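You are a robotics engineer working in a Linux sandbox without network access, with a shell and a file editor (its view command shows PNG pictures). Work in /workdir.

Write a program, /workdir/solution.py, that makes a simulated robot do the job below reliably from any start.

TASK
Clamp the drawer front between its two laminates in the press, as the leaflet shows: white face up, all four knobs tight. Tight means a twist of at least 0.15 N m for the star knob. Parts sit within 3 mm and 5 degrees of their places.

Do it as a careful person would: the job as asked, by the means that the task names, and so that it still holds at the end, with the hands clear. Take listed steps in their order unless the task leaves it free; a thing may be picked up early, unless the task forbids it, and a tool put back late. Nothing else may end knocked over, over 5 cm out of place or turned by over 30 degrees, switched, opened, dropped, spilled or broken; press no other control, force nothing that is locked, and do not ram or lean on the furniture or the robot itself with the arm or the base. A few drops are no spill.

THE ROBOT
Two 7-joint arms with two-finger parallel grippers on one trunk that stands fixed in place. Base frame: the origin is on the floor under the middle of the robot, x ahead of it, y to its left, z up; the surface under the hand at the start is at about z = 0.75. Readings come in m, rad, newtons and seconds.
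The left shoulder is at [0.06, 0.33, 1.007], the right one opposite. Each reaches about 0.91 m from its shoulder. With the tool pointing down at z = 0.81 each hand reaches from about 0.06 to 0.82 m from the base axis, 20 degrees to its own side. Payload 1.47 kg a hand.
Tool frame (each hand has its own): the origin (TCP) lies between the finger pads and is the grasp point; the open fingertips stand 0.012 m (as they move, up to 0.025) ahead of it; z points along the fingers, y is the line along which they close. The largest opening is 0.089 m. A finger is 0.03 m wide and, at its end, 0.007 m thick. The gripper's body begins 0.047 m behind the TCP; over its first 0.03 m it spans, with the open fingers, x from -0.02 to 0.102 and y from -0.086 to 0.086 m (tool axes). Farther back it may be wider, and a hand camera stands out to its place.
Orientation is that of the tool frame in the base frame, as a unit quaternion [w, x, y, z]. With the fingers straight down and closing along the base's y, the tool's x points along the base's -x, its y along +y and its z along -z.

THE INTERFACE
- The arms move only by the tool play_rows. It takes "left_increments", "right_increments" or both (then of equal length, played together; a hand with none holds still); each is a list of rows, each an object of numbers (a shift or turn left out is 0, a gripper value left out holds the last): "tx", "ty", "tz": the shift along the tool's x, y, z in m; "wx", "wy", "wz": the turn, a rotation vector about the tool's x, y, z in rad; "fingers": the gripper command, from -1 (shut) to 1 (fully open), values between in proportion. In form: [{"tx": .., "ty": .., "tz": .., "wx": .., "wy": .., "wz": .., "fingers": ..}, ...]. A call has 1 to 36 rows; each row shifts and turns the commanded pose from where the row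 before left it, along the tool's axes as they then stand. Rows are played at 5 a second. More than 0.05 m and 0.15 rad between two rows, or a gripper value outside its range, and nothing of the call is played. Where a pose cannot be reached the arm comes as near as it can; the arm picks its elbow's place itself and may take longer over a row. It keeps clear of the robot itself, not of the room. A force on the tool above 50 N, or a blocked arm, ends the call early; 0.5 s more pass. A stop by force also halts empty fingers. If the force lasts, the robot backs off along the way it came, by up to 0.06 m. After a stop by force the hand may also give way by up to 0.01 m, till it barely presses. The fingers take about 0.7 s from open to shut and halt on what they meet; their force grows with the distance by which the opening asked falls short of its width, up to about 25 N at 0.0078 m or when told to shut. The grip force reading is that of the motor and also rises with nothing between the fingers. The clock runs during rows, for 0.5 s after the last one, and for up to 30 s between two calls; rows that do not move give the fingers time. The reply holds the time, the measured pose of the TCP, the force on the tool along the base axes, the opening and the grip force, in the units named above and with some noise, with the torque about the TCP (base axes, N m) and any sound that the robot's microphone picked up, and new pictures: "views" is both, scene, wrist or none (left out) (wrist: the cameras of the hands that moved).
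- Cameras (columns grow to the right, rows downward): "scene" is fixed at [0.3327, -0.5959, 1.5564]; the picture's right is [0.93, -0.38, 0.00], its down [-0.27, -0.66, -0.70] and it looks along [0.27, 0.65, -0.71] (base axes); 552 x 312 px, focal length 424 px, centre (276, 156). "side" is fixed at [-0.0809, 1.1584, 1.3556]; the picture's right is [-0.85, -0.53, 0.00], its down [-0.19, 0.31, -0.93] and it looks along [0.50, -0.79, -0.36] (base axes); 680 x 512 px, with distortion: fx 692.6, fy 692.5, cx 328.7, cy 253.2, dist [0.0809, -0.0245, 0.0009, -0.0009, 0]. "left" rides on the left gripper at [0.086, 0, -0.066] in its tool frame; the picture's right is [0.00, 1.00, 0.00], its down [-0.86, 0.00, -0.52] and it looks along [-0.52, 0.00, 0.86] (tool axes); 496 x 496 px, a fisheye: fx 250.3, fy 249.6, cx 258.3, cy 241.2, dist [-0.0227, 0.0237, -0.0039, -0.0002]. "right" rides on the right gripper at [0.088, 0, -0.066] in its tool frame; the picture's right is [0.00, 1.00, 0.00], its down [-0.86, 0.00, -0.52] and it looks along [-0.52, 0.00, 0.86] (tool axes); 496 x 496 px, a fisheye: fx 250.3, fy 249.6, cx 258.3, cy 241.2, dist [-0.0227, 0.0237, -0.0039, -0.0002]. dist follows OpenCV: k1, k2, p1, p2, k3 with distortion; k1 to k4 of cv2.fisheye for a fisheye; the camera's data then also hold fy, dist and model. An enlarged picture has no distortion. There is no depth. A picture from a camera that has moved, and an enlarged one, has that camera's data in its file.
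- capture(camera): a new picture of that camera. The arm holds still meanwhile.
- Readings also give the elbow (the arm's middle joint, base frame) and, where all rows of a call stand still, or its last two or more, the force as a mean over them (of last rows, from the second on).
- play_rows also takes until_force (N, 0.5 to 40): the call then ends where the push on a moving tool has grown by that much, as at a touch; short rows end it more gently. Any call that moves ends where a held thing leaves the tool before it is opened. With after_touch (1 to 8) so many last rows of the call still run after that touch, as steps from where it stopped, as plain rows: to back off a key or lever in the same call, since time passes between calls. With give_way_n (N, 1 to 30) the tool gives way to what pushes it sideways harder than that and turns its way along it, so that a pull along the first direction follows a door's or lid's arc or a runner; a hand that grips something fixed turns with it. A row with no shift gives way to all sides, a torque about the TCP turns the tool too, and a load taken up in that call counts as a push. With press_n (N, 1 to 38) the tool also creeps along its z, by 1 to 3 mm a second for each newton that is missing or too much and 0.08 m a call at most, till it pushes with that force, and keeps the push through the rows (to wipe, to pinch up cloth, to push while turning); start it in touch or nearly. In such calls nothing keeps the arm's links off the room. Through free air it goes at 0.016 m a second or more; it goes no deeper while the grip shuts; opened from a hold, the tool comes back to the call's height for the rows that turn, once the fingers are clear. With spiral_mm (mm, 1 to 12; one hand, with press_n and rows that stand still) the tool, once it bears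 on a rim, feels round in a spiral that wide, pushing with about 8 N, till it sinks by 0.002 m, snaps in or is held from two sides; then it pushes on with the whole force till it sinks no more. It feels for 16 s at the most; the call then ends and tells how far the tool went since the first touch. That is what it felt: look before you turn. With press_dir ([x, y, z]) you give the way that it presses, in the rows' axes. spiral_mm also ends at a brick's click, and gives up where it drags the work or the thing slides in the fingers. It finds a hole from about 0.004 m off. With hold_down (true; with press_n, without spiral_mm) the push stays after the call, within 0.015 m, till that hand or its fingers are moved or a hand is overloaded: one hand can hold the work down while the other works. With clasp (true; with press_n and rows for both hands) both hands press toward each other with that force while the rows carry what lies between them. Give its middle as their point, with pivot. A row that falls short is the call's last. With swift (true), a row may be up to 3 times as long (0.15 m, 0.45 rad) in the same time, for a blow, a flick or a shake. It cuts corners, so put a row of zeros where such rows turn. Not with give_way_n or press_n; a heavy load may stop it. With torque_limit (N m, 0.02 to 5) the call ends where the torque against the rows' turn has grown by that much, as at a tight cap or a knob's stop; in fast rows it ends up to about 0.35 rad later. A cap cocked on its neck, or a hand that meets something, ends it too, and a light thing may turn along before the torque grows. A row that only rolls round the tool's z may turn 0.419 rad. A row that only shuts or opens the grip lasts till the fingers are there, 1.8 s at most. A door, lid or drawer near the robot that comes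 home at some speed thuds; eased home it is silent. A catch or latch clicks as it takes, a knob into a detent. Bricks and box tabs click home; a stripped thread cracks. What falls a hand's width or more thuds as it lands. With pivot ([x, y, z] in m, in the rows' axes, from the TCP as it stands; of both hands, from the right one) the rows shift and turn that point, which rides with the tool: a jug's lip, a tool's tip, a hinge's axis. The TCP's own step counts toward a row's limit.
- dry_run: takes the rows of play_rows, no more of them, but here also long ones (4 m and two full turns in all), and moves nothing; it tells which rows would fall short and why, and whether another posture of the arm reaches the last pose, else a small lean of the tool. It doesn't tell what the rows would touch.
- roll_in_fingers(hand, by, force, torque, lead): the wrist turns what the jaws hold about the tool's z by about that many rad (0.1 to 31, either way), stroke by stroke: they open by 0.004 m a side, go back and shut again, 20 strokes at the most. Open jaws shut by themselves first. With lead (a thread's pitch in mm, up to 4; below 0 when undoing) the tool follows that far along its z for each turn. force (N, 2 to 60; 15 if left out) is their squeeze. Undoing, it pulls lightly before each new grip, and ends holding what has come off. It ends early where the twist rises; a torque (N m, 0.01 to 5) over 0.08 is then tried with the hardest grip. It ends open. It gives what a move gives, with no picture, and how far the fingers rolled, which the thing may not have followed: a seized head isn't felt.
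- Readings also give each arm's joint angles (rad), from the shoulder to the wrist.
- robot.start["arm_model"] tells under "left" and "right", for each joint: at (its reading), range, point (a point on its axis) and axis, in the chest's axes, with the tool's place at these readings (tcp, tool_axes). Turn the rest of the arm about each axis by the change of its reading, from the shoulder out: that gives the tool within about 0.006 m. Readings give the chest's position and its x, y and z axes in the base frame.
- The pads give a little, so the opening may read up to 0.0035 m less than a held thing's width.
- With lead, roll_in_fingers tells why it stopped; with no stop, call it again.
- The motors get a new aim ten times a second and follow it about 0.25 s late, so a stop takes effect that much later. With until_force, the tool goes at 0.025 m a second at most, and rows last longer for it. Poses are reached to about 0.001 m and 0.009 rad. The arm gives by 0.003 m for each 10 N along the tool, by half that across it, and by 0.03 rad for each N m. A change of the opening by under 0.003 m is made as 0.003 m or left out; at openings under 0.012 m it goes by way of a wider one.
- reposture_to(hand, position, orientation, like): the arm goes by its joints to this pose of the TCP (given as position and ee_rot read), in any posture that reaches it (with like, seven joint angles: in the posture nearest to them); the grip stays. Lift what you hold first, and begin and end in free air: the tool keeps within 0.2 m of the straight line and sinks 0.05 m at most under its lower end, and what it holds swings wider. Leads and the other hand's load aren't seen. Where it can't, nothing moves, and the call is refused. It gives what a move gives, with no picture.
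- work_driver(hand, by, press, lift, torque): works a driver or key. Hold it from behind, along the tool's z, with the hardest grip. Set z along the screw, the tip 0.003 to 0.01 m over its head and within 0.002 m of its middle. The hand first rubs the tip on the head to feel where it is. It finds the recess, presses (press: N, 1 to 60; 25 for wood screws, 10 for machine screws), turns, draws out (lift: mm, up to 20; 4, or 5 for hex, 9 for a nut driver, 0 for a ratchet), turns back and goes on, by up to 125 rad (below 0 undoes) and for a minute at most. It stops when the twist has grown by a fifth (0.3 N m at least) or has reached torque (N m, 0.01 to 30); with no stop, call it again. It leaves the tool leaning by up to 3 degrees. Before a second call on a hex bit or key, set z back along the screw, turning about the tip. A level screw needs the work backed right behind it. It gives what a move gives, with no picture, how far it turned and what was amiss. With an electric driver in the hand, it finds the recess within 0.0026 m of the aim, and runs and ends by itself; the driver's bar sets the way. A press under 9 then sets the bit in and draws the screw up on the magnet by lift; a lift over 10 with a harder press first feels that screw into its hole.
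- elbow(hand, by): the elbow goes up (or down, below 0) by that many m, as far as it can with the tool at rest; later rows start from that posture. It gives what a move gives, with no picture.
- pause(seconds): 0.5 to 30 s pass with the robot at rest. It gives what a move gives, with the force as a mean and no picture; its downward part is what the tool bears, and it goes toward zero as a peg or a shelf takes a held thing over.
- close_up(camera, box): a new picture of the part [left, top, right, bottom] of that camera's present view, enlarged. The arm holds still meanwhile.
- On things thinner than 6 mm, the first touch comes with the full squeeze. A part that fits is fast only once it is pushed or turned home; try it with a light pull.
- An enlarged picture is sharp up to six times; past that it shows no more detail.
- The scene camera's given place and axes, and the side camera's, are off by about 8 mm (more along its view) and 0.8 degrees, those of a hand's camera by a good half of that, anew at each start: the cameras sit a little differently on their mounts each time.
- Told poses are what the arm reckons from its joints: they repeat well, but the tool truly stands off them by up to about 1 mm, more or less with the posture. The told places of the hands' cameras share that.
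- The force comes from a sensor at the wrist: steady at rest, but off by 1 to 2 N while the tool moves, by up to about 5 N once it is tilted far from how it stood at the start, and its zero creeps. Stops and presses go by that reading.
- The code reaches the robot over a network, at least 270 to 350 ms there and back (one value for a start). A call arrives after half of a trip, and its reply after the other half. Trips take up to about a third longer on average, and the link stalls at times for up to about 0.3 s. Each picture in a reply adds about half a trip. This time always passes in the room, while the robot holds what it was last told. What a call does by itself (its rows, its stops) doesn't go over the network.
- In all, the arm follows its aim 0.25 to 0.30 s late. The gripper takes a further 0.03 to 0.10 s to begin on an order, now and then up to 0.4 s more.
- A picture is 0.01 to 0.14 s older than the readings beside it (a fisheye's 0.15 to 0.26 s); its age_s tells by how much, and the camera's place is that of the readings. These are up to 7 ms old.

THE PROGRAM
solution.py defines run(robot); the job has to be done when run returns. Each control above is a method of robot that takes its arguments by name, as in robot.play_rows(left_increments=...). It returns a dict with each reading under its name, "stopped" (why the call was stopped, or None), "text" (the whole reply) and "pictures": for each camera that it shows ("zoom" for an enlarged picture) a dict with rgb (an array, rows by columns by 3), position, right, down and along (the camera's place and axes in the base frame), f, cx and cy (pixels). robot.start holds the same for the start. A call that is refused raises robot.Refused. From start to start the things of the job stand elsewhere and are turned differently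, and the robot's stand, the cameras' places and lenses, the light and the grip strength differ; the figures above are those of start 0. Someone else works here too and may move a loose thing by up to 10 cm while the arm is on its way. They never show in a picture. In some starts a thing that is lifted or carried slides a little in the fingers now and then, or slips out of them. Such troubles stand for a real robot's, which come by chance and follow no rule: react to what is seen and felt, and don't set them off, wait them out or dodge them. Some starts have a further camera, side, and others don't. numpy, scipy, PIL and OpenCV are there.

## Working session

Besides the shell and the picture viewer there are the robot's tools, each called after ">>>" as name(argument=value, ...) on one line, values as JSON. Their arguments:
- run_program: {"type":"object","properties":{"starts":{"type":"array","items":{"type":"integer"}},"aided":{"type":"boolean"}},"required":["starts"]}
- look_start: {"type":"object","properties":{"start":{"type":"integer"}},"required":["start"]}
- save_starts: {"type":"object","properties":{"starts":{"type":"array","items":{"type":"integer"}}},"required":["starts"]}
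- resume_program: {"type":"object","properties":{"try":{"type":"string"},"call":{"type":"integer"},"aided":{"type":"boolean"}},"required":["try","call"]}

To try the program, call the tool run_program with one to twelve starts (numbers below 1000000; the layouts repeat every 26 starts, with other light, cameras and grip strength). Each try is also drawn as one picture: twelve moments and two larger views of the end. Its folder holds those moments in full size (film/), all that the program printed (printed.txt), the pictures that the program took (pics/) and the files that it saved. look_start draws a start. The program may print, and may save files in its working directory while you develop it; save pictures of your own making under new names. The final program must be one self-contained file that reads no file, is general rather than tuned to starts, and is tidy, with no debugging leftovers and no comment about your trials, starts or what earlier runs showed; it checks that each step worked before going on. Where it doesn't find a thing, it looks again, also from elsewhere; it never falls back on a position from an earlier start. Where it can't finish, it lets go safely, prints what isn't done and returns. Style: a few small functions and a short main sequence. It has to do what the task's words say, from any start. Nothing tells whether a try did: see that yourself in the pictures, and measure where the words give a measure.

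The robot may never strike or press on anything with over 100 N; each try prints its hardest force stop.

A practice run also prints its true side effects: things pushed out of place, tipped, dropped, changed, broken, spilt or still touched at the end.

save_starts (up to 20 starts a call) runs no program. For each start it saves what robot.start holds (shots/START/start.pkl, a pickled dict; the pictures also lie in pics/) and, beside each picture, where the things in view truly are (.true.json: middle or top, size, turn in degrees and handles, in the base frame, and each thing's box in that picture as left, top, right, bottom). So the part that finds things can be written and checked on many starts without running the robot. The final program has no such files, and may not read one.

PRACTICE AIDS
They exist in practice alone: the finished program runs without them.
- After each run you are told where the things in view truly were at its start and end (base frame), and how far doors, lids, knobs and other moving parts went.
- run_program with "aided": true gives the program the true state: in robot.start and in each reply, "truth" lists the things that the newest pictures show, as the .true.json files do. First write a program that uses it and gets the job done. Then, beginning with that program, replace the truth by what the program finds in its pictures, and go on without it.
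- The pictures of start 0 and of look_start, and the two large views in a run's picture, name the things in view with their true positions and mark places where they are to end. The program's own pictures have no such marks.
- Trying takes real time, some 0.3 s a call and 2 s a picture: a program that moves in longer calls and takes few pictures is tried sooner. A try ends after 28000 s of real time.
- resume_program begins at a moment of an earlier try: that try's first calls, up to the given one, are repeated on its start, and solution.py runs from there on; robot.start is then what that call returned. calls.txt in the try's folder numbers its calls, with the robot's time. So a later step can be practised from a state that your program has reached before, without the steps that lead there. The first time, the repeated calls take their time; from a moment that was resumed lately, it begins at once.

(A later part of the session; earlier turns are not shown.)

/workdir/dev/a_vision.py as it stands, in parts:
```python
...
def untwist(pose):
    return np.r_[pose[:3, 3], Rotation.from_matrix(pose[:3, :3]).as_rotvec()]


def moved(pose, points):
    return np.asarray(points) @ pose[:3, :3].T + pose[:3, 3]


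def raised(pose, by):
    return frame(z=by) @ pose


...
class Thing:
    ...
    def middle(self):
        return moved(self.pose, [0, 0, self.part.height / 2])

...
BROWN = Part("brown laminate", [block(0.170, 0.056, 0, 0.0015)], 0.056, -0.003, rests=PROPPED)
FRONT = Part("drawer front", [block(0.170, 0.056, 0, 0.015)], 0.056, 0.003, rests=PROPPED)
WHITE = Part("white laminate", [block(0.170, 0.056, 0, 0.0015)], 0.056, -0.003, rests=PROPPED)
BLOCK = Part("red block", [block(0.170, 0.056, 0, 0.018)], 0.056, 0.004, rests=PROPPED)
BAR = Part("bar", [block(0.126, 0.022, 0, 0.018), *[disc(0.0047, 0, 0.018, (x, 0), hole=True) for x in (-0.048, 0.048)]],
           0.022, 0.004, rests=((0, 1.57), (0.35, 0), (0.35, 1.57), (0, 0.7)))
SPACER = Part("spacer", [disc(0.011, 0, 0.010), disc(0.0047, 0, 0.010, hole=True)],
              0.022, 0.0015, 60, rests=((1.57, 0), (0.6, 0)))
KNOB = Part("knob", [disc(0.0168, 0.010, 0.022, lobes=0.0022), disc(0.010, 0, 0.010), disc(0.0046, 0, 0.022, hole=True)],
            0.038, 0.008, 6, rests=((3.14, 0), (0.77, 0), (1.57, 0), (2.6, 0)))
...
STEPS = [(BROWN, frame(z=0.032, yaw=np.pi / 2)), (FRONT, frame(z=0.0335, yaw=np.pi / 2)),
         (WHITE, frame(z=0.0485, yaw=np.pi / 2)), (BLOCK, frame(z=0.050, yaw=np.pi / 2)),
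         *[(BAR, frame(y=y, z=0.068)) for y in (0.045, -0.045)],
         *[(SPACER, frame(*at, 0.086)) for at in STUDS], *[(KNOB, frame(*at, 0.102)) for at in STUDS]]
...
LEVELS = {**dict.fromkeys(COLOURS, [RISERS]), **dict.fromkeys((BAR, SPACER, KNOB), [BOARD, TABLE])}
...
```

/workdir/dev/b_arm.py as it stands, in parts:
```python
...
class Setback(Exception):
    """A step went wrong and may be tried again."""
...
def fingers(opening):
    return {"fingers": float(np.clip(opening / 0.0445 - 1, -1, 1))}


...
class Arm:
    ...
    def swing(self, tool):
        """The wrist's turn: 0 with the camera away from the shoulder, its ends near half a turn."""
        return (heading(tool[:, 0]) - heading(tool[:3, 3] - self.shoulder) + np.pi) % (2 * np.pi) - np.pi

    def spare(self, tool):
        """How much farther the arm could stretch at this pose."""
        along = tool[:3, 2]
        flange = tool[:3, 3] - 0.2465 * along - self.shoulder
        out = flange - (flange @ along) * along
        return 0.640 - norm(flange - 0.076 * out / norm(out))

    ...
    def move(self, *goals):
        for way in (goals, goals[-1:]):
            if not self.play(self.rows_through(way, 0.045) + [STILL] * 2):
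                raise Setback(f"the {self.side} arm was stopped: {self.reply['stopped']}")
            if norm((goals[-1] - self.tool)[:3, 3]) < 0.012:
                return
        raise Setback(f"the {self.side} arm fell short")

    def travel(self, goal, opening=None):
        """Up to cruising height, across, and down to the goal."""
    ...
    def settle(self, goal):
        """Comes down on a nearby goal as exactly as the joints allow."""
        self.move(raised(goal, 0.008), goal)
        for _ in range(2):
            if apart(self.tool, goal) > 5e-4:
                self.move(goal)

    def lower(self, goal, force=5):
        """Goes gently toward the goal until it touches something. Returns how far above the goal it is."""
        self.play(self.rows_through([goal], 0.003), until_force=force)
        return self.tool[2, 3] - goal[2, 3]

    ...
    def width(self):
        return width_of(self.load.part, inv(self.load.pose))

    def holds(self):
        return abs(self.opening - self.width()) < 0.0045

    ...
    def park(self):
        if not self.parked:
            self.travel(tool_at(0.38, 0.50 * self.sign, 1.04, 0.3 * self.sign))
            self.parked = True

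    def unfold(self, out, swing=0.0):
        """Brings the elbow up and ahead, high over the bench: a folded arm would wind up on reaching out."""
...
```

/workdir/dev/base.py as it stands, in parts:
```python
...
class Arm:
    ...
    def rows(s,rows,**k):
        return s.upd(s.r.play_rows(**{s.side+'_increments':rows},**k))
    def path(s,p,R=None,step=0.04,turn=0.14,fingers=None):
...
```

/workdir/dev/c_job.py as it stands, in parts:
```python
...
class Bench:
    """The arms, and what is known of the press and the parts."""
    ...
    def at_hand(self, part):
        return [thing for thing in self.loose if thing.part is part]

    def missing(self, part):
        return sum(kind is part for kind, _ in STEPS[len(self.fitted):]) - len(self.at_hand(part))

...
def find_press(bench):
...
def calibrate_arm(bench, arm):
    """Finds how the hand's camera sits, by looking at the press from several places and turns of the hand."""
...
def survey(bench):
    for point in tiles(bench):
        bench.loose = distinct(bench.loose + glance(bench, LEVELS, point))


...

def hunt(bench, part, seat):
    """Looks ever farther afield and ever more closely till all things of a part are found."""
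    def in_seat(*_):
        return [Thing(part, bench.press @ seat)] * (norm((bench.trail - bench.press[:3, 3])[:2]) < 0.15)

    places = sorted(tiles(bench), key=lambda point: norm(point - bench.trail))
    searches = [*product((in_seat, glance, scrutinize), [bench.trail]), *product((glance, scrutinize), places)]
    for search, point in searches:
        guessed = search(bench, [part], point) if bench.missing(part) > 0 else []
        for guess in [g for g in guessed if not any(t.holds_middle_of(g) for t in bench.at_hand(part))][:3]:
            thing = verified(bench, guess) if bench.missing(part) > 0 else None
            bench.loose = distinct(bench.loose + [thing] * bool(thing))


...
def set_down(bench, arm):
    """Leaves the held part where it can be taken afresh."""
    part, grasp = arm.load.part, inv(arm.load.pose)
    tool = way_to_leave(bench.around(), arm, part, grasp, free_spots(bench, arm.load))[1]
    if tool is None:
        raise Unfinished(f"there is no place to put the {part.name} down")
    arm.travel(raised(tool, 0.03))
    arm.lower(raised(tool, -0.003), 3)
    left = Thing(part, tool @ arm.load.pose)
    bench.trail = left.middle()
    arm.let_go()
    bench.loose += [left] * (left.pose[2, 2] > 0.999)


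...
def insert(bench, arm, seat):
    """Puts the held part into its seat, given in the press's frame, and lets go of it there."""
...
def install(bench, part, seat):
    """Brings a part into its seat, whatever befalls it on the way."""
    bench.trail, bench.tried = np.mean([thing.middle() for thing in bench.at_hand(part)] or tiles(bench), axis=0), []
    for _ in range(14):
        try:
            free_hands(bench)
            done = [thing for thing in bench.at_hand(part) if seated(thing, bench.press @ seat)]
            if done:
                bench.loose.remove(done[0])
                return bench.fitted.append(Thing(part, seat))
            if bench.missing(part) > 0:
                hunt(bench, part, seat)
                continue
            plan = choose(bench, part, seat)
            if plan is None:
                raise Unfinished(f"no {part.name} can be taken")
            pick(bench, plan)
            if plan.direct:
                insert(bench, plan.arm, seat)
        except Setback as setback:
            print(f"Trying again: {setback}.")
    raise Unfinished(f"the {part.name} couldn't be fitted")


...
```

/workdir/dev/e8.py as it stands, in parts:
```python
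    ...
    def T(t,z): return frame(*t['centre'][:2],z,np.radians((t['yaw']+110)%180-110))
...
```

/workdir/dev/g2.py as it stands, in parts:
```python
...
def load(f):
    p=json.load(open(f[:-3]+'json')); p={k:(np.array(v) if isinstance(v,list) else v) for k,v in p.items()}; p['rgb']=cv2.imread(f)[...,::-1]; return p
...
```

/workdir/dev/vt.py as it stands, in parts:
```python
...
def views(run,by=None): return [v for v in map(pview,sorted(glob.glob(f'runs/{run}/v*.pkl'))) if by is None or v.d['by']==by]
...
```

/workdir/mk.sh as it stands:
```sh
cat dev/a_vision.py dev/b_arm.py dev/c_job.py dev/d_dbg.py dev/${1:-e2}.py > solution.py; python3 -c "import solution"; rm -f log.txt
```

```bash
cd /workdir && cat > dev/ed.py <<'E'
class Ed:
    def __init__(s,f): s.f='/workdir/dev/'+f; s.s=open(s.f).read()
    def rep(s,a,b):
        assert s.s.count(a)==1,(s.s.count(a),a); s.s=s.s.replace(a,b); s.save()
    def between(s,a,b,new):
        i=s.s.index(a); j=s.s.index(b,i) if b else len(s.s); s.s=s.s[:i]+new+s.s[j:]; s.save()
    def save(s): open(s.f,'w').write(s.s)
E
python3 - <<'E'
import sys; sys.path.insert(0,'dev')
from ed import Ed
b=Ed('b_arm.py')
b.rep('''                return
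        raise Setback(f"the {self.side} arm fell short")
''','''                return
''')
b.rep('''                self.move(goal)

''','''                self.move(goal)
        if norm(untwist(inv(goal) @ self.tool) * [1, 1, 1, 0.06, 0.06, 0.06]) > 0.004:
            raise Setback(f"the {self.side} arm fell short")

''')
c=Ed('c_job.py')
c.rep('''            done = [thing''','''            hunt(bench, part, seat)
            done = [thing''')
c.rep('''            if bench.missing(part) > 0:
                hunt(bench, part, seat)
                continue
''','')
c.rep('''    arm.travel(raised(tool, 0.03))
    arm.lower(raised(tool, -0.003), 3)''','''    arm.travel(raised(tool, 0.04))
    arm.settle(raised(tool, 0.03))
    arm.lower(raised(tool, -0.003), 3)''')
E
cat > dev/d_dbg.py <<'E'


# ---- DEBUG
import pickle as _pk, time as _time, sys as _sys
np.set_printoptions(precision=4,suppress=True,linewidth=200)
_n=[0]
def ps(T): return '(%.4f %.4f %.4f y%.1f p%.1f r%.1f)'%(*T[:3,3],*Rotation.from_matrix(T[:3,:3]).as_euler('ZYX',degrees=True))
TRUTH=[None]; BENCH=[None]
def spy(robot):
    cu=robot.close_up
    def f(**k):
        r=cu(**k); TRUTH[0]=r.get('truth'); return r
    robot.close_up=f
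def things(tr): return tr.get('things',tr) if isinstance(tr,dict) else (tr or [])
KEY={BROWN:'brown',FRONT:'plywood',WHITE:'white',BLOCK:'red',BAR:'clamping',SPACER:'spacer',KNOB:'star'}
def vs_truth(t):
    c=[x for x in things(TRUTH[0]) if KEY[t.part] in x['name']]
    if not c: return ''
    x=min(c,key=lambda x:norm(x['centre']-t.middle()))
    return 'TRUE d%s yaw %s tilt %s'%(((t.middle()-x['centre'])*1e3).round().astype(int).tolist(),x['yaw'],x['tilt'])
def caller(n=3): return _sys._getframe(n).f_code.co_name
_look=Arm.look
def _look2(self,points,margin):
    v=_look(self,points,margin); _n[0]+=1; v.n=_n[0]
    f=_sys._getframe(1); f=f.f_back if f.f_code.co_name=='look_round' else f
    f=f.f_back if f.f_code.co_name=='views_round' else f
    b=BENCH[0]
    _pk.dump(dict(rgb=cv2.imencode('.png',(v.image**2).round().astype(np.uint8))[1],told=v.told,mount=self.mount,tool=v.tool,opening=v.opening,focal=v.focal,centre=v.centre,side=self.side,by=f.f_code.co_name,points=np.mean(points,0),t=self.reply['t'],truth=TRUTH[0],press=b.press,fitted=[(t.part.name,t.pose) for t in b.fitted]),open('v%03d.pkl'%v.n,'wb'))
    return v
Arm.look=_look2
def wrap(owner,name,after):
    f=getattr(owner,name) if owner else globals()[name]
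    def g(*a,**k):
        r=f(*a,**k); after(r,*a,**k); return r
    setattr(owner,name,g) if owner else globals().__setitem__(name,g)
wrap(Bench,'__init__',lambda r,s,robot:(BENCH.__setitem__(0,s),spy(robot)))
wrap(None,'calibrate',lambda r,s:log('cal',len(s),untwist(r[0])*1000,ps(r[1]),'%.2f'%r[2]))
_LOG=open('log.txt','w')
def log(*a): print(*a,file=_LOG,flush=True)
_print=print
def print(*a,**k):
    _print(*a,**k)
    if 'file' not in k: log('PRINT',*a)
def now(): return 't%.0f'%max(x.reply['t'] for x in BENCH[0].arms)
def mm(T): return str((untwist(T)*[1e3,1e3,1e3,57.3,57.3,57.3]).round(1))
def _a(r,views,part,start,*a,**k):
    c=caller()
    if c in('look_again','verified','sight_press','confirm'): log('   fit',c,'v%d'%views[0].n,part.name,'%.2f'%r.score,mm(inv(start)@r.pose),ps(r.pose),vs_truth(r) if part in KEY else '')
wrap(None,'fit',_a)
def _a(r,view,part,centre,*a,**k):
    if caller()=='look_again': log('   det look_again','v%d'%view.n,part.name,['%.2f'%t.score+ps(t.pose)[:28]+vs_truth(t) for t in r[:2]])
wrap(None,'detect',_a)
def _a(r,b,parts,p):
    if len(parts)==1: log('   search',caller(),now(),'v%d'%_n[0],parts[0].name,p.round(3),['%.2f'%t.score+ps(t.pose)+vs_truth(t) for t in r[:5]])
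wrap(None,'glance',_a); wrap(None,'scrutinize',_a)
_ih=in_hand
def in_hand(arm):
    e=arm.load.pose; r=_ih(arm); log('   in_hand v%d'%_n[0],r.part.name,'%.2f'%r.score,mm(inv(e)@arm.load.pose),vs_truth(r)); return r
def _a(r,b,part,seat):
    if r is None: log('NO PLAN',part.name,[ps(t.pose) for t in b.at_hand(part)]); return
    log('PLAN',now(),part.name,seat[:3,3],r.arm.side,ps(r.thing.pose),'tool',ps(r.thing.pose@r.grasp),'direct',r.direct,r.roomy,moved(inv(r.grasp),[0,0,part.height/2]).round(3))
wrap(None,'choose',_a)
wrap(Arm,'lower',lambda r,s,g,*a:log('   lower',caller(),'left %.1f'%(r*1e3),'xy',((s.tool-g)[:2,3]*1e3).round(1),s.reply[s.side+'_force'],s.opening,(s.reply['stopped'] or '')[:60]))
wrap(Arm,'settle',lambda r,s,g:log('   settle',mm(inv(g)@s.tool),'swing %.2f spare %.3f'%(s.swing(g),s.spare(g)),s.reply[s.side+'_joint angles']))
wrap(Arm,'feel_in',lambda r,s:log('   SPIRAL',s.reply['stopped'],[l for l in s.reply['text'].split('\n') if 'since' in l]))
def _a(r,s,reply):
    ex={k:v for k,v in reply.items() if not any(k.endswith(e) for e in ('position','ee_rot','force','torque','width','angles','elbow','axes','z of')) and not k.startswith('stopped') and k not in('t','text','pictures','truth','stopped','arm_model')}
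    if ex or (reply['stopped'] and 'as much as' not in reply['stopped'] and 'torque grew' not in reply['stopped']): log('   !! t%.0f'%reply['t'],s.side,ps(s.tool),s.opening,str(ex)[:300],reply['stopped'])
wrap(Arm,'note',_a)
wrap(None,'turn_knob',lambda r,b,k,*a:log('TURN',k.pose[:3,3],a,np.round(r,2),now()))
wrap(None,'set_down',lambda r,b,a:log('SETDOWN',now(),ps(a.tool)))
wrap(None,'install',lambda r,b,part,seat:(log('FITTED',len(b.fitted),part.name,now()),save_state(b,'s%d'%len(b.fitted))))
wrap(None,'survey',lambda r,b:([log('KNOWN',t.part.name,ps(t.pose),'%.2f'%t.score) for t in sorted(b.loose,key=lambda t:t.part.name)],save_state(b,'s0')))
wrap(Arm,'unfold',lambda r,s,*a:log('   unfold',s.side,a,s.reply[s.side+'_joint angles']))
def save_state(bench,name):
    L=lambda ts:[(t.part.name,t.pose,t.score) for t in ts]
    _pk.dump(dict(press=bench.press,loose=L(bench.loose),fitted=L(bench.fitted),trail=bench.trail,arms=[(a.lens,a.seat,a.mount,a.parked) for a in bench.arms],t=max(a.reply['t'] for a in bench.arms)),open(name+'.pkl','wb'))
def load_state(robot,path):
    d=_pk.load(open('/workdir/runs/'+path+'.pkl','rb')); P={p.name:p for p in LEVELS}
    robot.start['pictures']={'left':d['arms'][0][0],'right':d['arms'][1][0]}
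    b=Bench(robot); b.press=d['press']; b.loose,b.fitted=[[Thing(P[n],p,s) for n,p,s in d[k] if n in P] for k in('loose','fitted')]
    for a,x in zip(b.arms,d['arms']): a.lens,a.seat,a.mount,a.parked=x
    return b
def inject(robot,budget,rng,rows=lambda rng:int(rng.integers(1,24)) if rng.random()<0.85 else int(rng.integers(24,42))):
    """Opens the jaws at a random row of a carry (development only)."""
    play=robot.play_rows; st=dict(k=None)
    def f(**k):
        side='left' if 'left_increments' in k else 'right'; R=k[side+'_increments']; arm=BENCH[0].arms[side=='right']
        if not(arm.load and arm.holds() and budget.get(arm.load.part,0)>0) or 'fingers' in R[0] or 'spiral_mm' in k or 'torque_limit' in k:
            st['k']=None; return play(**k)
        if st['k'] is None: st['k']=rows(rng); st['n']=st['k']
        if st['k']>=len(R): st['k']-=len(R); return play(**k)
        i=st['k']; R=[dict(r) for r in R[:i+3]]; R[i].update(fingers(arm.width()+0.012)); budget[arm.load.part]-=1; st['k']=None
        play(**{**k,side+'_increments':R}); r=dict(play(**{side+'_increments':[fingers(arm.width()-0.009)]}))
        tr=[(np.array(x['centre'])-BENCH[0].press[:3,3]).round(3).tolist()+[x['yaw'],x['tilt']] for c in (side,'scene') for x in things(robot.capture(camera=c).get('truth')) if KEY[arm.load.part] in x['name']]
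        log('INJECT',arm.load.part.name,'row',st['n'],(np.array(r[side+'_position'])-BENCH[0].press[:3,3]).round(3),'->',tr[:4 if arm.load.part.round else 2 if arm.load.part is BAR else 1])
        r['stopped']='injected drop'; return r
    robot.play_rows=f
def prepare(robot):
    bench=Bench(robot)
    for arm in bench.arms: arm.unfold(0.3*arm.sign); arm.park()
    find_press(bench)
    for arm in bench.arms[::-1]: calibrate_arm(bench,arm)
    survey(bench); return bench
E
cat > dev/e9.py <<'E'
def run(robot):
    t0=_time.time()
    rng=np.random.default_rng(int(robot.start['pictures']['left']['rgb'].sum()))
    bench=prepare(robot)
    inject(robot,{BROWN:1,FRONT:1,WHITE:1,BLOCK:1},rng)
    try:
        for part,seat in STEPS[:4]: install(bench,part,seat)
    except (Unfinished,Setback) as e: print('UNFINISHED',e,len(bench.fitted)); save_state(bench,'end')
    for arm in bench.arms: arm.park()
    print('real %.0f'%(_time.time()-t0))
E
sh mk.sh e9
```

```text
(no output)
```

>>> run_program(starts=[0,1,2,3,4,5,6,7,8,9,10,11], aided=true)

```text
start 0: the program crashed; ended at 250 s after 103 calls; force stops 0; side effects: none; picture: runs/022_start0/film.png
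truly, at the start (base frame, m): brown backing laminate middle [0.605, 0.275, 0.779], turned 0.0 degrees; plywood drawer front middle [0.605, 0.361, 0.785], turned 0.0 degrees; white face laminate middle [0.605, 0.447, 0.779], turned 0.0 degrees; red pressing block middle [0.605, -0.045, 0.787], turned 0.0 degrees; clamping bar middle [0.63, -0.114, 0.777], turned -177.0 degrees; clamping bar middle [0.741, -0.228, 0.777], turned -92.0 degrees; steel spacer middle [0.484, -0.178, 0.773], turned -32.0 degrees; steel spacer middle [0.605, -0.169, 0.773], turned -76.0 degrees; steel spacer middle [0.57, -0.231, 0.773], turned -142.0 degrees; steel spacer middle [0.701, -0.17, 0.773], turned 70.0 degrees; star knob middle [0.725, 0.22, 0.779], turned -90.0 degrees; star knob middle [0.725, 0.15, 0.779], turned -90.0 degrees; star knob middle [0.725, 0.08, 0.779], turned -90.0 degrees; star knob middle [0.725, 0.01, 0.779], turned -90.0 degrees; laminate chip middle [0.39, -0.165, 0.751], turned -30.0 degrees; laminate press middle [0.595, 0.115, 0.823], turned -90.0 degrees
truly, at the end (base frame, m): brown backing laminate middle [0.595, 0.116, 0.801], turned -90.0 degrees; plywood drawer front middle [0.605, 0.361, 0.785], turned 0.0 degrees; white face laminate middle [0.605, 0.447, 0.779], turned 0.0 degrees; red pressing block middle [0.605, -0.045, 0.787], turned 0.0 degrees; clamping bar middle [0.63, -0.114, 0.777], turned -177.0 degrees; clamping bar middle [0.741, -0.228, 0.777], turned -92.0 degrees; steel spacer middle [0.484, -0.178, 0.773], turned -32.0 degrees; steel spacer middle [0.605, -0.169, 0.773], turned -76.0 degrees; steel spacer middle [0.57, -0.231, 0.773], turned -142.0 degrees; steel spacer middle [0.701, -0.17, 0.773], turned 70.0 degrees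; star knob middle [0.725, 0.22, 0.779], turned -90.0 degrees; star knob middle [0.725, 0.15, 0.779], turned -90.0 degrees; star knob middle [0.725, 0.08, 0.779], turned -90.0 degrees; star knob middle [0.725, 0.01, 0.779], turned -90.0 degrees; laminate press middle [0.595, 0.115, 0.823], turned -90.0 degrees; press kit board middle [0.72, 0.115, 0.764], turned -90.0 degrees
truly, parts that move: grinder pad turns from 0 (shut) to 360 (open) degrees: 0 at the start, 0 to 0 on the way, 0 at the end
Trying again: the left arm was stopped: injected drop.
Traceback (most recent call last):
  File "solution.py", line 1228, in run
    for part,seat in STEPS[:4]: install(bench,part,seat)
                                ~~~~~~~^^^^^^^^^^^^^^^^^
  File "solution.py", line 1151, in g
    r=f(*a,**k); after(r,*a,**k); return r
  File "solution.py", line 1052, in install
    hunt(bench, part, seat)
    ~~~~^^^^^^^^^^^^^^^^^^^
  File "solution.py", line 838, in hunt
    guessed = search(bench, [part], point) if bench.missing(part) > 0 else []
              ~~~~~~^^^^^^^^^^^^^^^^^^^^^^
  File "solution.py", line 833, in in_seat
    return [Thing(part, bench.press @ seat)] * (norm((bench.trail - bench.press[:3, 3])[:2]) < 0.15)
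           ~~~~~~~~~~~~~~~~~~~~~~~~~~~~~~~~~~^~~~~~~~~~~~~~~~~~~~~~~~~~~~~~~~~~~~~~~~~~~~~~~~~~~~~~~
TypeError: can't multiply sequence by non-int of type 'numpy.bool'

start 1: the program crashed; ended at 236 s after 96 calls; force stops 0; side effects: none; picture: runs/022_start1/film.png
truly, at the start (base frame, m): brown backing laminate middle [0.605, 0.225, 0.779], turned 0.0 degrees; plywood drawer front middle [0.605, 0.311, 0.785], turned 0.0 degrees; white face laminate middle [0.605, 0.397, 0.779], turned 0.0 degrees; red pressing block middle [0.605, -0.095, 0.787], turned 0.0 degrees; clamping bar middle [0.692, -0.165, 0.777], turned -173.0 degrees; clamping bar middle [0.605, -0.221, 0.777], turned 0.0 degrees; steel spacer middle [0.479, -0.222, 0.773], turned 2.0 degrees; steel spacer middle [0.64, -0.266, 0.773], turned 123.0 degrees; steel spacer middle [0.8, -0.197, 0.773], turned -157.0 degrees; steel spacer middle [0.679, -0.336, 0.755], turned -22.0 degrees; star knob middle [0.725, 0.17, 0.779], turned -90.0 degrees; star knob middle [0.725, 0.1, 0.779], turned -90.0 degrees; star knob middle [0.725, 0.03, 0.779], turned -90.0 degrees; star knob middle [0.725, -0.04, 0.779], turned -90.0 degrees; laminate chip middle [0.39, -0.215, 0.751], turned -30.0 degrees; laminate press middle [0.595, 0.065, 0.823], turned -90.0 degrees
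truly, at the end (base frame, m): brown backing laminate middle [0.603, 0.225, 0.779], turned 0.0 degrees; plywood drawer front middle [0.605, 0.311, 0.785], turned 0.0 degrees; white face laminate middle [0.605, 0.397, 0.779], turned 0.0 degrees; red pressing block middle [0.605, -0.095, 0.787], turned 0.0 degrees; clamping bar middle [0.692, -0.165, 0.777], turned -173.0 degrees; clamping bar middle [0.605, -0.221, 0.777], turned 0.0 degrees; steel spacer middle [0.479, -0.222, 0.773], turned 2.0 degrees; steel spacer middle [0.64, -0.266, 0.773], turned 123.0 degrees; steel spacer middle [0.8, -0.197, 0.773], turned -157.0 degrees; steel spacer middle [0.679, -0.336, 0.755], turned -22.0 degrees; star knob middle [0.725, 0.17, 0.779], turned -90.0 degrees; star knob middle [0.725, 0.1, 0.779], turned -90.0 degrees; star knob middle [0.725, 0.03, 0.779], turned -90.0 degrees; star knob middle [0.725, -0.04, 0.779], turned -90.0 degrees; laminate press middle [0.595, 0.065, 0.823], turned -90.0 degrees; press kit board middle [0.72, 0.065, 0.764], turned -90.0 degrees
truly, parts that move: grinder pad turns from 0 (shut) to 360 (open) degrees: 0 at the start, 0 to 0 on the way, 0 at the end
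Trying again: the left arm was stopped: injected drop.
Traceback (most recent call last):
  File "solution.py", line 1228, in run
    for part,seat in STEPS[:4]: install(bench,part,seat)
                                ~~~~~~~^^^^^^^^^^^^^^^^^
  File "solution.py", line 1151, in g
    r=f(*a,**k); after(r,*a,**k); return r
  File "solution.py", line 1052, in install
    hunt(bench, part, seat)
    ~~~~^^^^^^^^^^^^^^^^^^^
  File "solution.py", line 838, in hunt
    guessed = search(bench, [part], point) if bench.missing(part) > 0 else []
              ~~~~~~^^^^^^^^^^^^^^^^^^^^^^
  File "solution.py", line 833, in in_seat
    return [Thing(part, bench.press @ seat)] * (norm((bench.trail - bench.press[:3, 3])[:2]) < 0.15)
           ~~~~~~~~~~~~~~~~~~~~~~~~~~~~~~~~~~^~~~~~~~~~~~~~~~~~~~~~~~~~~~~~~~~~~~~~~~~~~~~~~~~~~~~~~
TypeError: can't multiply sequence by non-int of type 'numpy.bool'

start 2: the program crashed; ended at 265 s after 106 calls; force stops 0; side effects: none; picture: runs/022_start2/film.png
truly, at the start (base frame, m): brown backing laminate middle [0.605, 0.275, 0.779], turned 0.0 degrees; plywood drawer front middle [0.605, 0.361, 0.785], turned 0.0 degrees; white face laminate middle [0.605, 0.447, 0.779], turned 0.0 degrees; red pressing block middle [0.605, -0.045, 0.787], turned 0.0 degrees; clamping bar middle [0.605, -0.117, 0.777], turned 0.0 degrees; clamping bar middle [0.605, -0.171, 0.777], turned 0.0 degrees; steel spacer middle [0.528, -0.271, 0.755], turned 31.0 degrees; steel spacer middle [0.792, -0.196, 0.773], turned -163.0 degrees; steel spacer middle [0.62, -0.217, 0.773], turned 2.0 degrees; steel spacer middle [0.712, -0.169, 0.773], turned 151.0 degrees; star knob middle [0.725, 0.22, 0.779], turned -90.0 degrees;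 star knob middle [0.725, 0.15, 0.779], turned -90.0 degrees; star knob middle [0.709, 0.086, 0.779], turned 147.0 degrees; star knob middle [0.725, 0.01, 0.779], turned -90.0 degrees; laminate chip middle [0.39, -0.165, 0.751], turned -30.0 degrees; laminate press middle [0.595, 0.115, 0.823], turned -90.0 degrees
truly, at the end (base frame, m): brown backing laminate middle [0.599, 0.155, 0.819], turned -57.0 degrees; plywood drawer front middle [0.605, 0.361, 0.785], turned 0.0 degrees; white face laminate middle [0.605, 0.447, 0.779], turned 0.0 degrees; red pressing block middle [0.605, -0.045, 0.787], turned 0.0 degrees; clamping bar middle [0.605, -0.117, 0.777], turned 0.0 degrees; clamping bar middle [0.605, -0.171, 0.777], turned 0.0 degrees; steel spacer middle [0.528, -0.271, 0.755], turned 31.0 degrees; steel spacer middle [0.792, -0.196, 0.773], turned -163.0 degrees; steel spacer middle [0.62, -0.217, 0.773], turned 2.0 degrees; steel spacer middle [0.712, -0.169, 0.773], turned 151.0 degrees; star knob middle [0.725, 0.22, 0.779], turned -90.0 degrees; star knob middle [0.725, 0.15, 0.779], turned -90.0 degrees; star knob middle [0.709, 0.086, 0.779], turned 147.0 degrees; star knob middle [0.725, 0.01, 0.779], turned -90.0 degrees; laminate press middle [0.595, 0.115, 0.823], turned -90.0 degrees; press kit board middle [0.72, 0.115, 0.764], turned -90.0 degrees
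truly, parts that move: grinder pad turns from 0 (shut) to 360 (open) degrees: 0 at the start, 0 to 0 on the way, 0 at the end
Trying again: the left arm was stopped: injected drop.
Traceback (most recent call last):
  File "solution.py", line 1228, in run
    for part,seat in STEPS[:4]: install(bench,part,seat)
                                ~~~~~~~^^^^^^^^^^^^^^^^^
  File "solution.py", line 1151, in g
    r=f(*a,**k); after(r,*a,**k); return r
  File "solution.py", line 1052, in install
    hunt(bench, part, seat)
    ~~~~^^^^^^^^^^^^^^^^^^^
  File "solution.py", line 838, in hunt
    guessed = search(bench, [part], point) if bench.missing(part) > 0 else []
              ~~~~~~^^^^^^^^^^^^^^^^^^^^^^
  File "solution.py", line 833, in in_seat
    return [Thing(part, bench.press @ seat)] * (norm((bench.trail - bench.press[:3, 3])[:2]) < 0.15)
           ~~~~~~~~~~~~~~~~~~~~~~~~~~~~~~~~~~^~~~~~~~~~~~~~~~~~~~~~~~~~~~~~~~~~~~~~~~~~~~~~~~~~~~~~~
TypeError: can't multiply sequence by non-int of type 'numpy.bool'

start 3: the program crashed; ended at 249 s after 105 calls; force stops 0; side effects: none; picture: runs/022_start3/film.png
truly, at the start (base frame, m): brown backing laminate middle [0.605, 0.275, 0.779], turned 0.0 degrees; plywood drawer front middle [0.605, 0.361, 0.785], turned 0.0 degrees; white face laminate middle [0.605, 0.447, 0.779], turned 0.0 degrees; red pressing block middle [0.605, -0.045, 0.787], turned 0.0 degrees; clamping bar middle [0.605, -0.117, 0.777], turned 0.0 degrees; clamping bar middle [0.703, -0.181, 0.777], turned 173.0 degrees; steel spacer middle [0.486, -0.201, 0.773], turned 88.0 degrees; steel spacer middle [0.755, -0.23, 0.773], turned -3.0 degrees; steel spacer middle [0.595, -0.16, 0.773], turned 141.0 degrees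; steel spacer middle [0.674, -0.251, 0.773], turned -37.0 degrees; star knob middle [0.725, 0.22, 0.779], turned -90.0 degrees; star knob middle [0.725, 0.15, 0.779], turned -90.0 degrees; star knob middle [0.725, 0.08, 0.779], turned -90.0 degrees; star knob middle [0.725, 0.01, 0.779], turned -90.0 degrees; laminate press middle [0.595, 0.115, 0.823], turned -90.0 degrees; laminate chip middle [0.39, -0.165, 0.751], turned -30.0 degrees
truly, at the end (base frame, m): brown backing laminate middle [0.595, 0.115, 0.801], turned -90.0 degrees; plywood drawer front middle [0.605, 0.361, 0.785], turned 0.0 degrees; white face laminate middle [0.605, 0.447, 0.779], turned 0.0 degrees; red pressing block middle [0.605, -0.045, 0.787], turned 0.0 degrees; clamping bar middle [0.605, -0.117, 0.777], turned 0.0 degrees; clamping bar middle [0.703, -0.181, 0.777], turned 173.0 degrees; steel spacer middle [0.486, -0.201, 0.773], turned 88.0 degrees; steel spacer middle [0.755, -0.23, 0.773], turned -3.0 degrees; steel spacer middle [0.595, -0.16, 0.773], turned 141.0 degrees; steel spacer middle [0.674, -0.251, 0.773], turned -37.0 degrees; star knob middle [0.725, 0.22, 0.779], turned -90.0 degrees; star knob middle [0.725, 0.15, 0.779], turned -90.0 degrees; star knob middle [0.725, 0.08, 0.779], turned -90.0 degrees; star knob middle [0.725, 0.01, 0.779], turned -90.0 degrees; laminate press middle [0.595, 0.115, 0.823], turned -90.0 degrees; press kit board middle [0.72, 0.115, 0.764], turned -90.0 degrees
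truly, parts that move: grinder pad turns from 0 (shut) to 360 (open) degrees: 0 at the start, 0 to 0 on the way, 0 at the end
Trying again: the brown laminate left the fingers.
Traceback (most recent call last):
  File "solution.py", line 1228, in run
    for part,seat in STEPS[:4]: install(bench,part,seat)
                                ~~~~~~~^^^^^^^^^^^^^^^^^
  File "solution.py", line 1151, in g
    r=f(*a,**k); after(r,*a,**k); return r
  File "solution.py", line 1052, in install
    hunt(bench, part, seat)
    ~~~~^^^^^^^^^^^^^^^^^^^
  File "solution.py", line 838, in hunt
    guessed = search(bench, [part], point) if bench.missing(part) > 0 else []
              ~~~~~~^^^^^^^^^^^^^^^^^^^^^^
  File "solution.py", line 833, in in_seat
    return [Thing(part, bench.press @ seat)] * (norm((bench.trail - bench.press[:3, 3])[:2]) < 0.15)
           ~~~~~~~~~~~~~~~~~~~~~~~~~~~~~~~~~~^~~~~~~~~~~~~~~~~~~~~~~~~~~~~~~~~~~~~~~~~~~~~~~~~~~~~~~
TypeError: can't multiply sequence by non-int of type 'numpy.bool'

start 4: the program crashed; ended at 241 s after 97 calls; force stops 0; side effects: none; picture: runs/022_start4/film.png
truly, at the start (base frame, m): brown backing laminate middle [0.605, 0.225, 0.779], turned 0.0 degrees; plywood drawer front middle [0.605, 0.311, 0.785], turned 0.0 degrees; white face laminate middle [0.605, 0.397, 0.779], turned 0.0 degrees; red pressing block middle [0.605, -0.095, 0.787], turned 0.0 degrees; clamping bar middle [0.605, -0.167, 0.777], turned 0.0 degrees; clamping bar middle [0.754, -0.232, 0.777], turned -6.0 degrees; steel spacer middle [0.535, -0.23, 0.773], turned 127.0 degrees; steel spacer middle [0.603, -0.266, 0.773], turned -67.0 degrees; steel spacer middle [0.628, -0.339, 0.755], turned 82.0 degrees; steel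 spacer middle [0.577, -0.21, 0.773], turned -168.0 degrees; star knob middle [0.725, 0.17, 0.779], turned -90.0 degrees; star knob middle [0.725, 0.1, 0.779], turned -90.0 degrees; star knob middle [0.725, 0.03, 0.779], turned -90.0 degrees; star knob middle [0.725, -0.04, 0.779], turned -90.0 degrees; laminate chip middle [0.39, -0.215, 0.751], turned -30.0 degrees; laminate press middle [0.595, 0.065, 0.823], turned -90.0 degrees
truly, at the end (base frame, m): brown backing laminate middle [0.604, 0.226, 0.779], turned 3.0 degrees; plywood drawer front middle [0.605, 0.311, 0.785], turned 0.0 degrees; white face laminate middle [0.605, 0.397, 0.779], turned 0.0 degrees; red pressing block middle [0.605, -0.095, 0.787], turned 0.0 degrees; clamping bar middle [0.605, -0.167, 0.777], turned 0.0 degrees; clamping bar middle [0.754, -0.232, 0.777], turned -6.0 degrees; steel spacer middle [0.535, -0.23, 0.773], turned 127.0 degrees; steel spacer middle [0.603, -0.266, 0.773], turned -67.0 degrees; steel spacer middle [0.628, -0.339, 0.755], turned 82.0 degrees; steel spacer middle [0.577, -0.21, 0.773], turned -168.0 degrees; star knob middle [0.725, 0.17, 0.779], turned -90.0 degrees; star knob middle [0.725, 0.1, 0.779], turned -90.0 degrees; star knob middle [0.725, 0.03, 0.779], turned -90.0 degrees; star knob middle [0.725, -0.04, 0.779], turned -90.0 degrees; laminate press middle [0.595, 0.065, 0.823], turned -90.0 degrees; press kit board middle [0.72, 0.065, 0.764], turned -90.0 degrees
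truly, parts that move: grinder pad turns from 0 (shut) to 360 (open) degrees: 0 at the start, 0 to 0 on the way, 0 at the end
Trying again: the left arm was stopped: injected drop.
Traceback (most recent call last):
  File "solution.py", line 1228, in run
    for part,seat in STEPS[:4]: install(bench,part,seat)
                                ~~~~~~~^^^^^^^^^^^^^^^^^
  File "solution.py", line 1151, in g
    r=f(*a,**k); after(r,*a,**k); return r
  File "solution.py", line 1052, in install
    hunt(bench, part, seat)
    ~~~~^^^^^^^^^^^^^^^^^^^
  File "solution.py", line 838, in hunt
    guessed = search(bench, [part], point) if bench.missing(part) > 0 else []
              ~~~~~~^^^^^^^^^^^^^^^^^^^^^^
  File "solution.py", line 833, in in_seat
    return [Thing(part, bench.press @ seat)] * (norm((bench.trail - bench.press[:3, 3])[:2]) < 0.15)
           ~~~~~~~~~~~~~~~~~~~~~~~~~~~~~~~~~~^~~~~~~~~~~~~~~~~~~~~~~~~~~~~~~~~~~~~~~~~~~~~~~~~~~~~~~
TypeError: can't multiply sequence by non-int of type 'numpy.bool'

start 5: the program crashed; ended at 247 s after 100 calls; force stops 0; side effects: none; picture: runs/022_start5/film.png
truly, at the start (base frame, m): brown backing laminate middle [0.605, 0.275, 0.779], turned 0.0 degrees; plywood drawer front middle [0.605, 0.361, 0.785], turned 0.0 degrees; white face laminate middle [0.605, 0.447, 0.779], turned 0.0 degrees; red pressing block middle [0.605, -0.045, 0.787], turned 0.0 degrees; clamping bar middle [0.605, -0.117, 0.777], turned 0.0 degrees; clamping bar middle [0.77, -0.203, 0.777], turned -44.0 degrees; steel spacer middle [0.456, -0.187, 0.755], turned -177.0 degrees; steel spacer middle [0.58, -0.181, 0.773], turned -64.0 degrees; steel spacer middle [0.611, -0.227, 0.773], turned -36.0 degrees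; steel spacer middle [0.683, -0.198, 0.773], turned -54.0 degrees; star knob middle [0.725, 0.22, 0.779], turned -90.0 degrees; star knob middle [0.725, 0.15, 0.779], turned -90.0 degrees; star knob middle [0.705, 0.078, 0.779], turned 79.0 degrees; star knob middle [0.725, 0.01, 0.779], turned -90.0 degrees; laminate chip middle [0.39, -0.165, 0.751], turned -30.0 degrees; laminate press middle [0.595, 0.115, 0.823], turned -90.0 degrees
truly, at the end (base frame, m): brown backing laminate middle [0.6, 0.155, 0.819], turned -59.0 degrees; plywood drawer front middle [0.605, 0.361, 0.785], turned 0.0 degrees; white face laminate middle [0.605, 0.447, 0.779], turned 0.0 degrees; red pressing block middle [0.605, -0.045, 0.787], turned 0.0 degrees; clamping bar middle [0.605, -0.117, 0.777], turned 0.0 degrees; clamping bar middle [0.77, -0.203, 0.777], turned -44.0 degrees; steel spacer middle [0.456, -0.187, 0.755], turned -177.0 degrees; steel spacer middle [0.58, -0.181, 0.773], turned -64.0 degrees; steel spacer middle [0.611, -0.227, 0.773], turned -36.0 degrees; steel spacer middle [0.683, -0.198, 0.773], turned -54.0 degrees; star knob middle [0.725, 0.22, 0.779], turned -90.0 degrees; star knob middle [0.725, 0.15, 0.779], turned -90.0 degrees; star knob middle [0.705, 0.078, 0.779], turned 79.0 degrees; star knob middle [0.725, 0.01, 0.779], turned -90.0 degrees; laminate press middle [0.595, 0.115, 0.823], turned -90.0 degrees; press kit board middle [0.72, 0.115, 0.764], turned -90.0 degrees
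truly, parts that move: grinder pad turns from 0 (shut) to 360 (open) degrees: 0 at the start, 0 to 0 on the way, 0 at the end
Trying again: the left arm was stopped: injected drop.
Traceback (most recent call last):
  File "solution.py", line 1228, in run
    for part,seat in STEPS[:4]: install(bench,part,seat)
                                ~~~~~~~^^^^^^^^^^^^^^^^^
  File "solution.py", line 1151, in g
    r=f(*a,**k); after(r,*a,**k); return r
  File "solution.py", line 1052, in install
    hunt(bench, part, seat)
    ~~~~^^^^^^^^^^^^^^^^^^^
  File "solution.py", line 838, in hunt
    guessed = search(bench, [part], point) if bench.missing(part) > 0 else []
              ~~~~~~^^^^^^^^^^^^^^^^^^^^^^
  File "solution.py", line 833, in in_seat
    return [Thing(part, bench.press @ seat)] * (norm((bench.trail - bench.press[:3, 3])[:2]) < 0.15)
           ~~~~~~~~~~~~~~~~~~~~~~~~~~~~~~~~~~^~~~~~~~~~~~~~~~~~~~~~~~~~~~~~~~~~~~~~~~~~~~~~~~~~~~~~~
TypeError: can't multiply sequence by non-int of type 'numpy.bool'

start 6: the program crashed; ended at 246 s after 100 calls; force stops 0; side effects: none; picture: runs/022_start6/film.png
truly, at the start (base frame, m): brown backing laminate middle [0.605, 0.275, 0.779], turned 0.0 degrees; plywood drawer front middle [0.605, 0.361, 0.785], turned 0.0 degrees; white face laminate middle [0.605, 0.447, 0.779], turned 0.0 degrees; red pressing block middle [0.605, -0.045, 0.787], turned 0.0 degrees; clamping bar middle [0.605, -0.117, 0.777], turned 0.0 degrees; clamping bar middle [0.605, -0.171, 0.777], turned 0.0 degrees; steel spacer middle [0.54, -0.27, 0.755], turned -36.0 degrees; steel spacer middle [0.739, -0.273, 0.76], turned -9.0 degrees; steel spacer middle [0.68, -0.23, 0.773], turned 111.0 degrees; steel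 spacer middle [0.788, -0.225, 0.773], turned -13.0 degrees; star knob middle [0.725, 0.22, 0.779], turned -90.0 degrees; star knob middle [0.725, 0.15, 0.779], turned -90.0 degrees; star knob middle [0.725, 0.08, 0.779], turned -90.0 degrees; star knob middle [0.714, 0.023, 0.779], turned 2.0 degrees; laminate chip middle [0.39, -0.165, 0.751], turned -30.0 degrees; laminate press middle [0.595, 0.115, 0.823], turned -90.0 degrees
truly, at the end (base frame, m): brown backing laminate middle [0.607, 0.275, 0.779], turned 0.0 degrees; plywood drawer front middle [0.605, 0.361, 0.785], turned 0.0 degrees; white face laminate middle [0.605, 0.447, 0.779], turned 0.0 degrees; red pressing block middle [0.605, -0.045, 0.787], turned 0.0 degrees; clamping bar middle [0.605, -0.117, 0.777], turned 0.0 degrees; clamping bar middle [0.605, -0.171, 0.777], turned 0.0 degrees; steel spacer middle [0.54, -0.27, 0.755], turned -36.0 degrees; steel spacer middle [0.739, -0.273, 0.76], turned -9.0 degrees; steel spacer middle [0.68, -0.23, 0.773], turned 111.0 degrees; steel spacer middle [0.788, -0.225, 0.773], turned -13.0 degrees; star knob middle [0.725, 0.22, 0.779], turned -90.0 degrees; star knob middle [0.725, 0.15, 0.779], turned -90.0 degrees; star knob middle [0.725, 0.08, 0.779], turned -90.0 degrees; star knob middle [0.714, 0.023, 0.779], turned 2.0 degrees; laminate press middle [0.595, 0.115, 0.823], turned -90.0 degrees; press kit board middle [0.72, 0.115, 0.764], turned -90.0 degrees
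truly, parts that move: grinder pad turns from 0 (shut) to 360 (open) degrees: 0 at the start, 0 to 0 on the way, 0 at the end
Trying again: the left arm was stopped: injected drop.
Traceback (most recent call last):
  File "solution.py", line 1228, in run
    for part,seat in STEPS[:4]: install(bench,part,seat)
                                ~~~~~~~^^^^^^^^^^^^^^^^^
  File "solution.py", line 1151, in g
    r=f(*a,**k); after(r,*a,**k); return r
  File "solution.py", line 1052, in install
    hunt(bench, part, seat)
    ~~~~^^^^^^^^^^^^^^^^^^^
  File "solution.py", line 838, in hunt
    guessed = search(bench, [part], point) if bench.missing(part) > 0 else []
              ~~~~~~^^^^^^^^^^^^^^^^^^^^^^
  File "solution.py", line 833, in in_seat
    return [Thing(part, bench.press @ seat)] * (norm((bench.trail - bench.press[:3, 3])[:2]) < 0.15)
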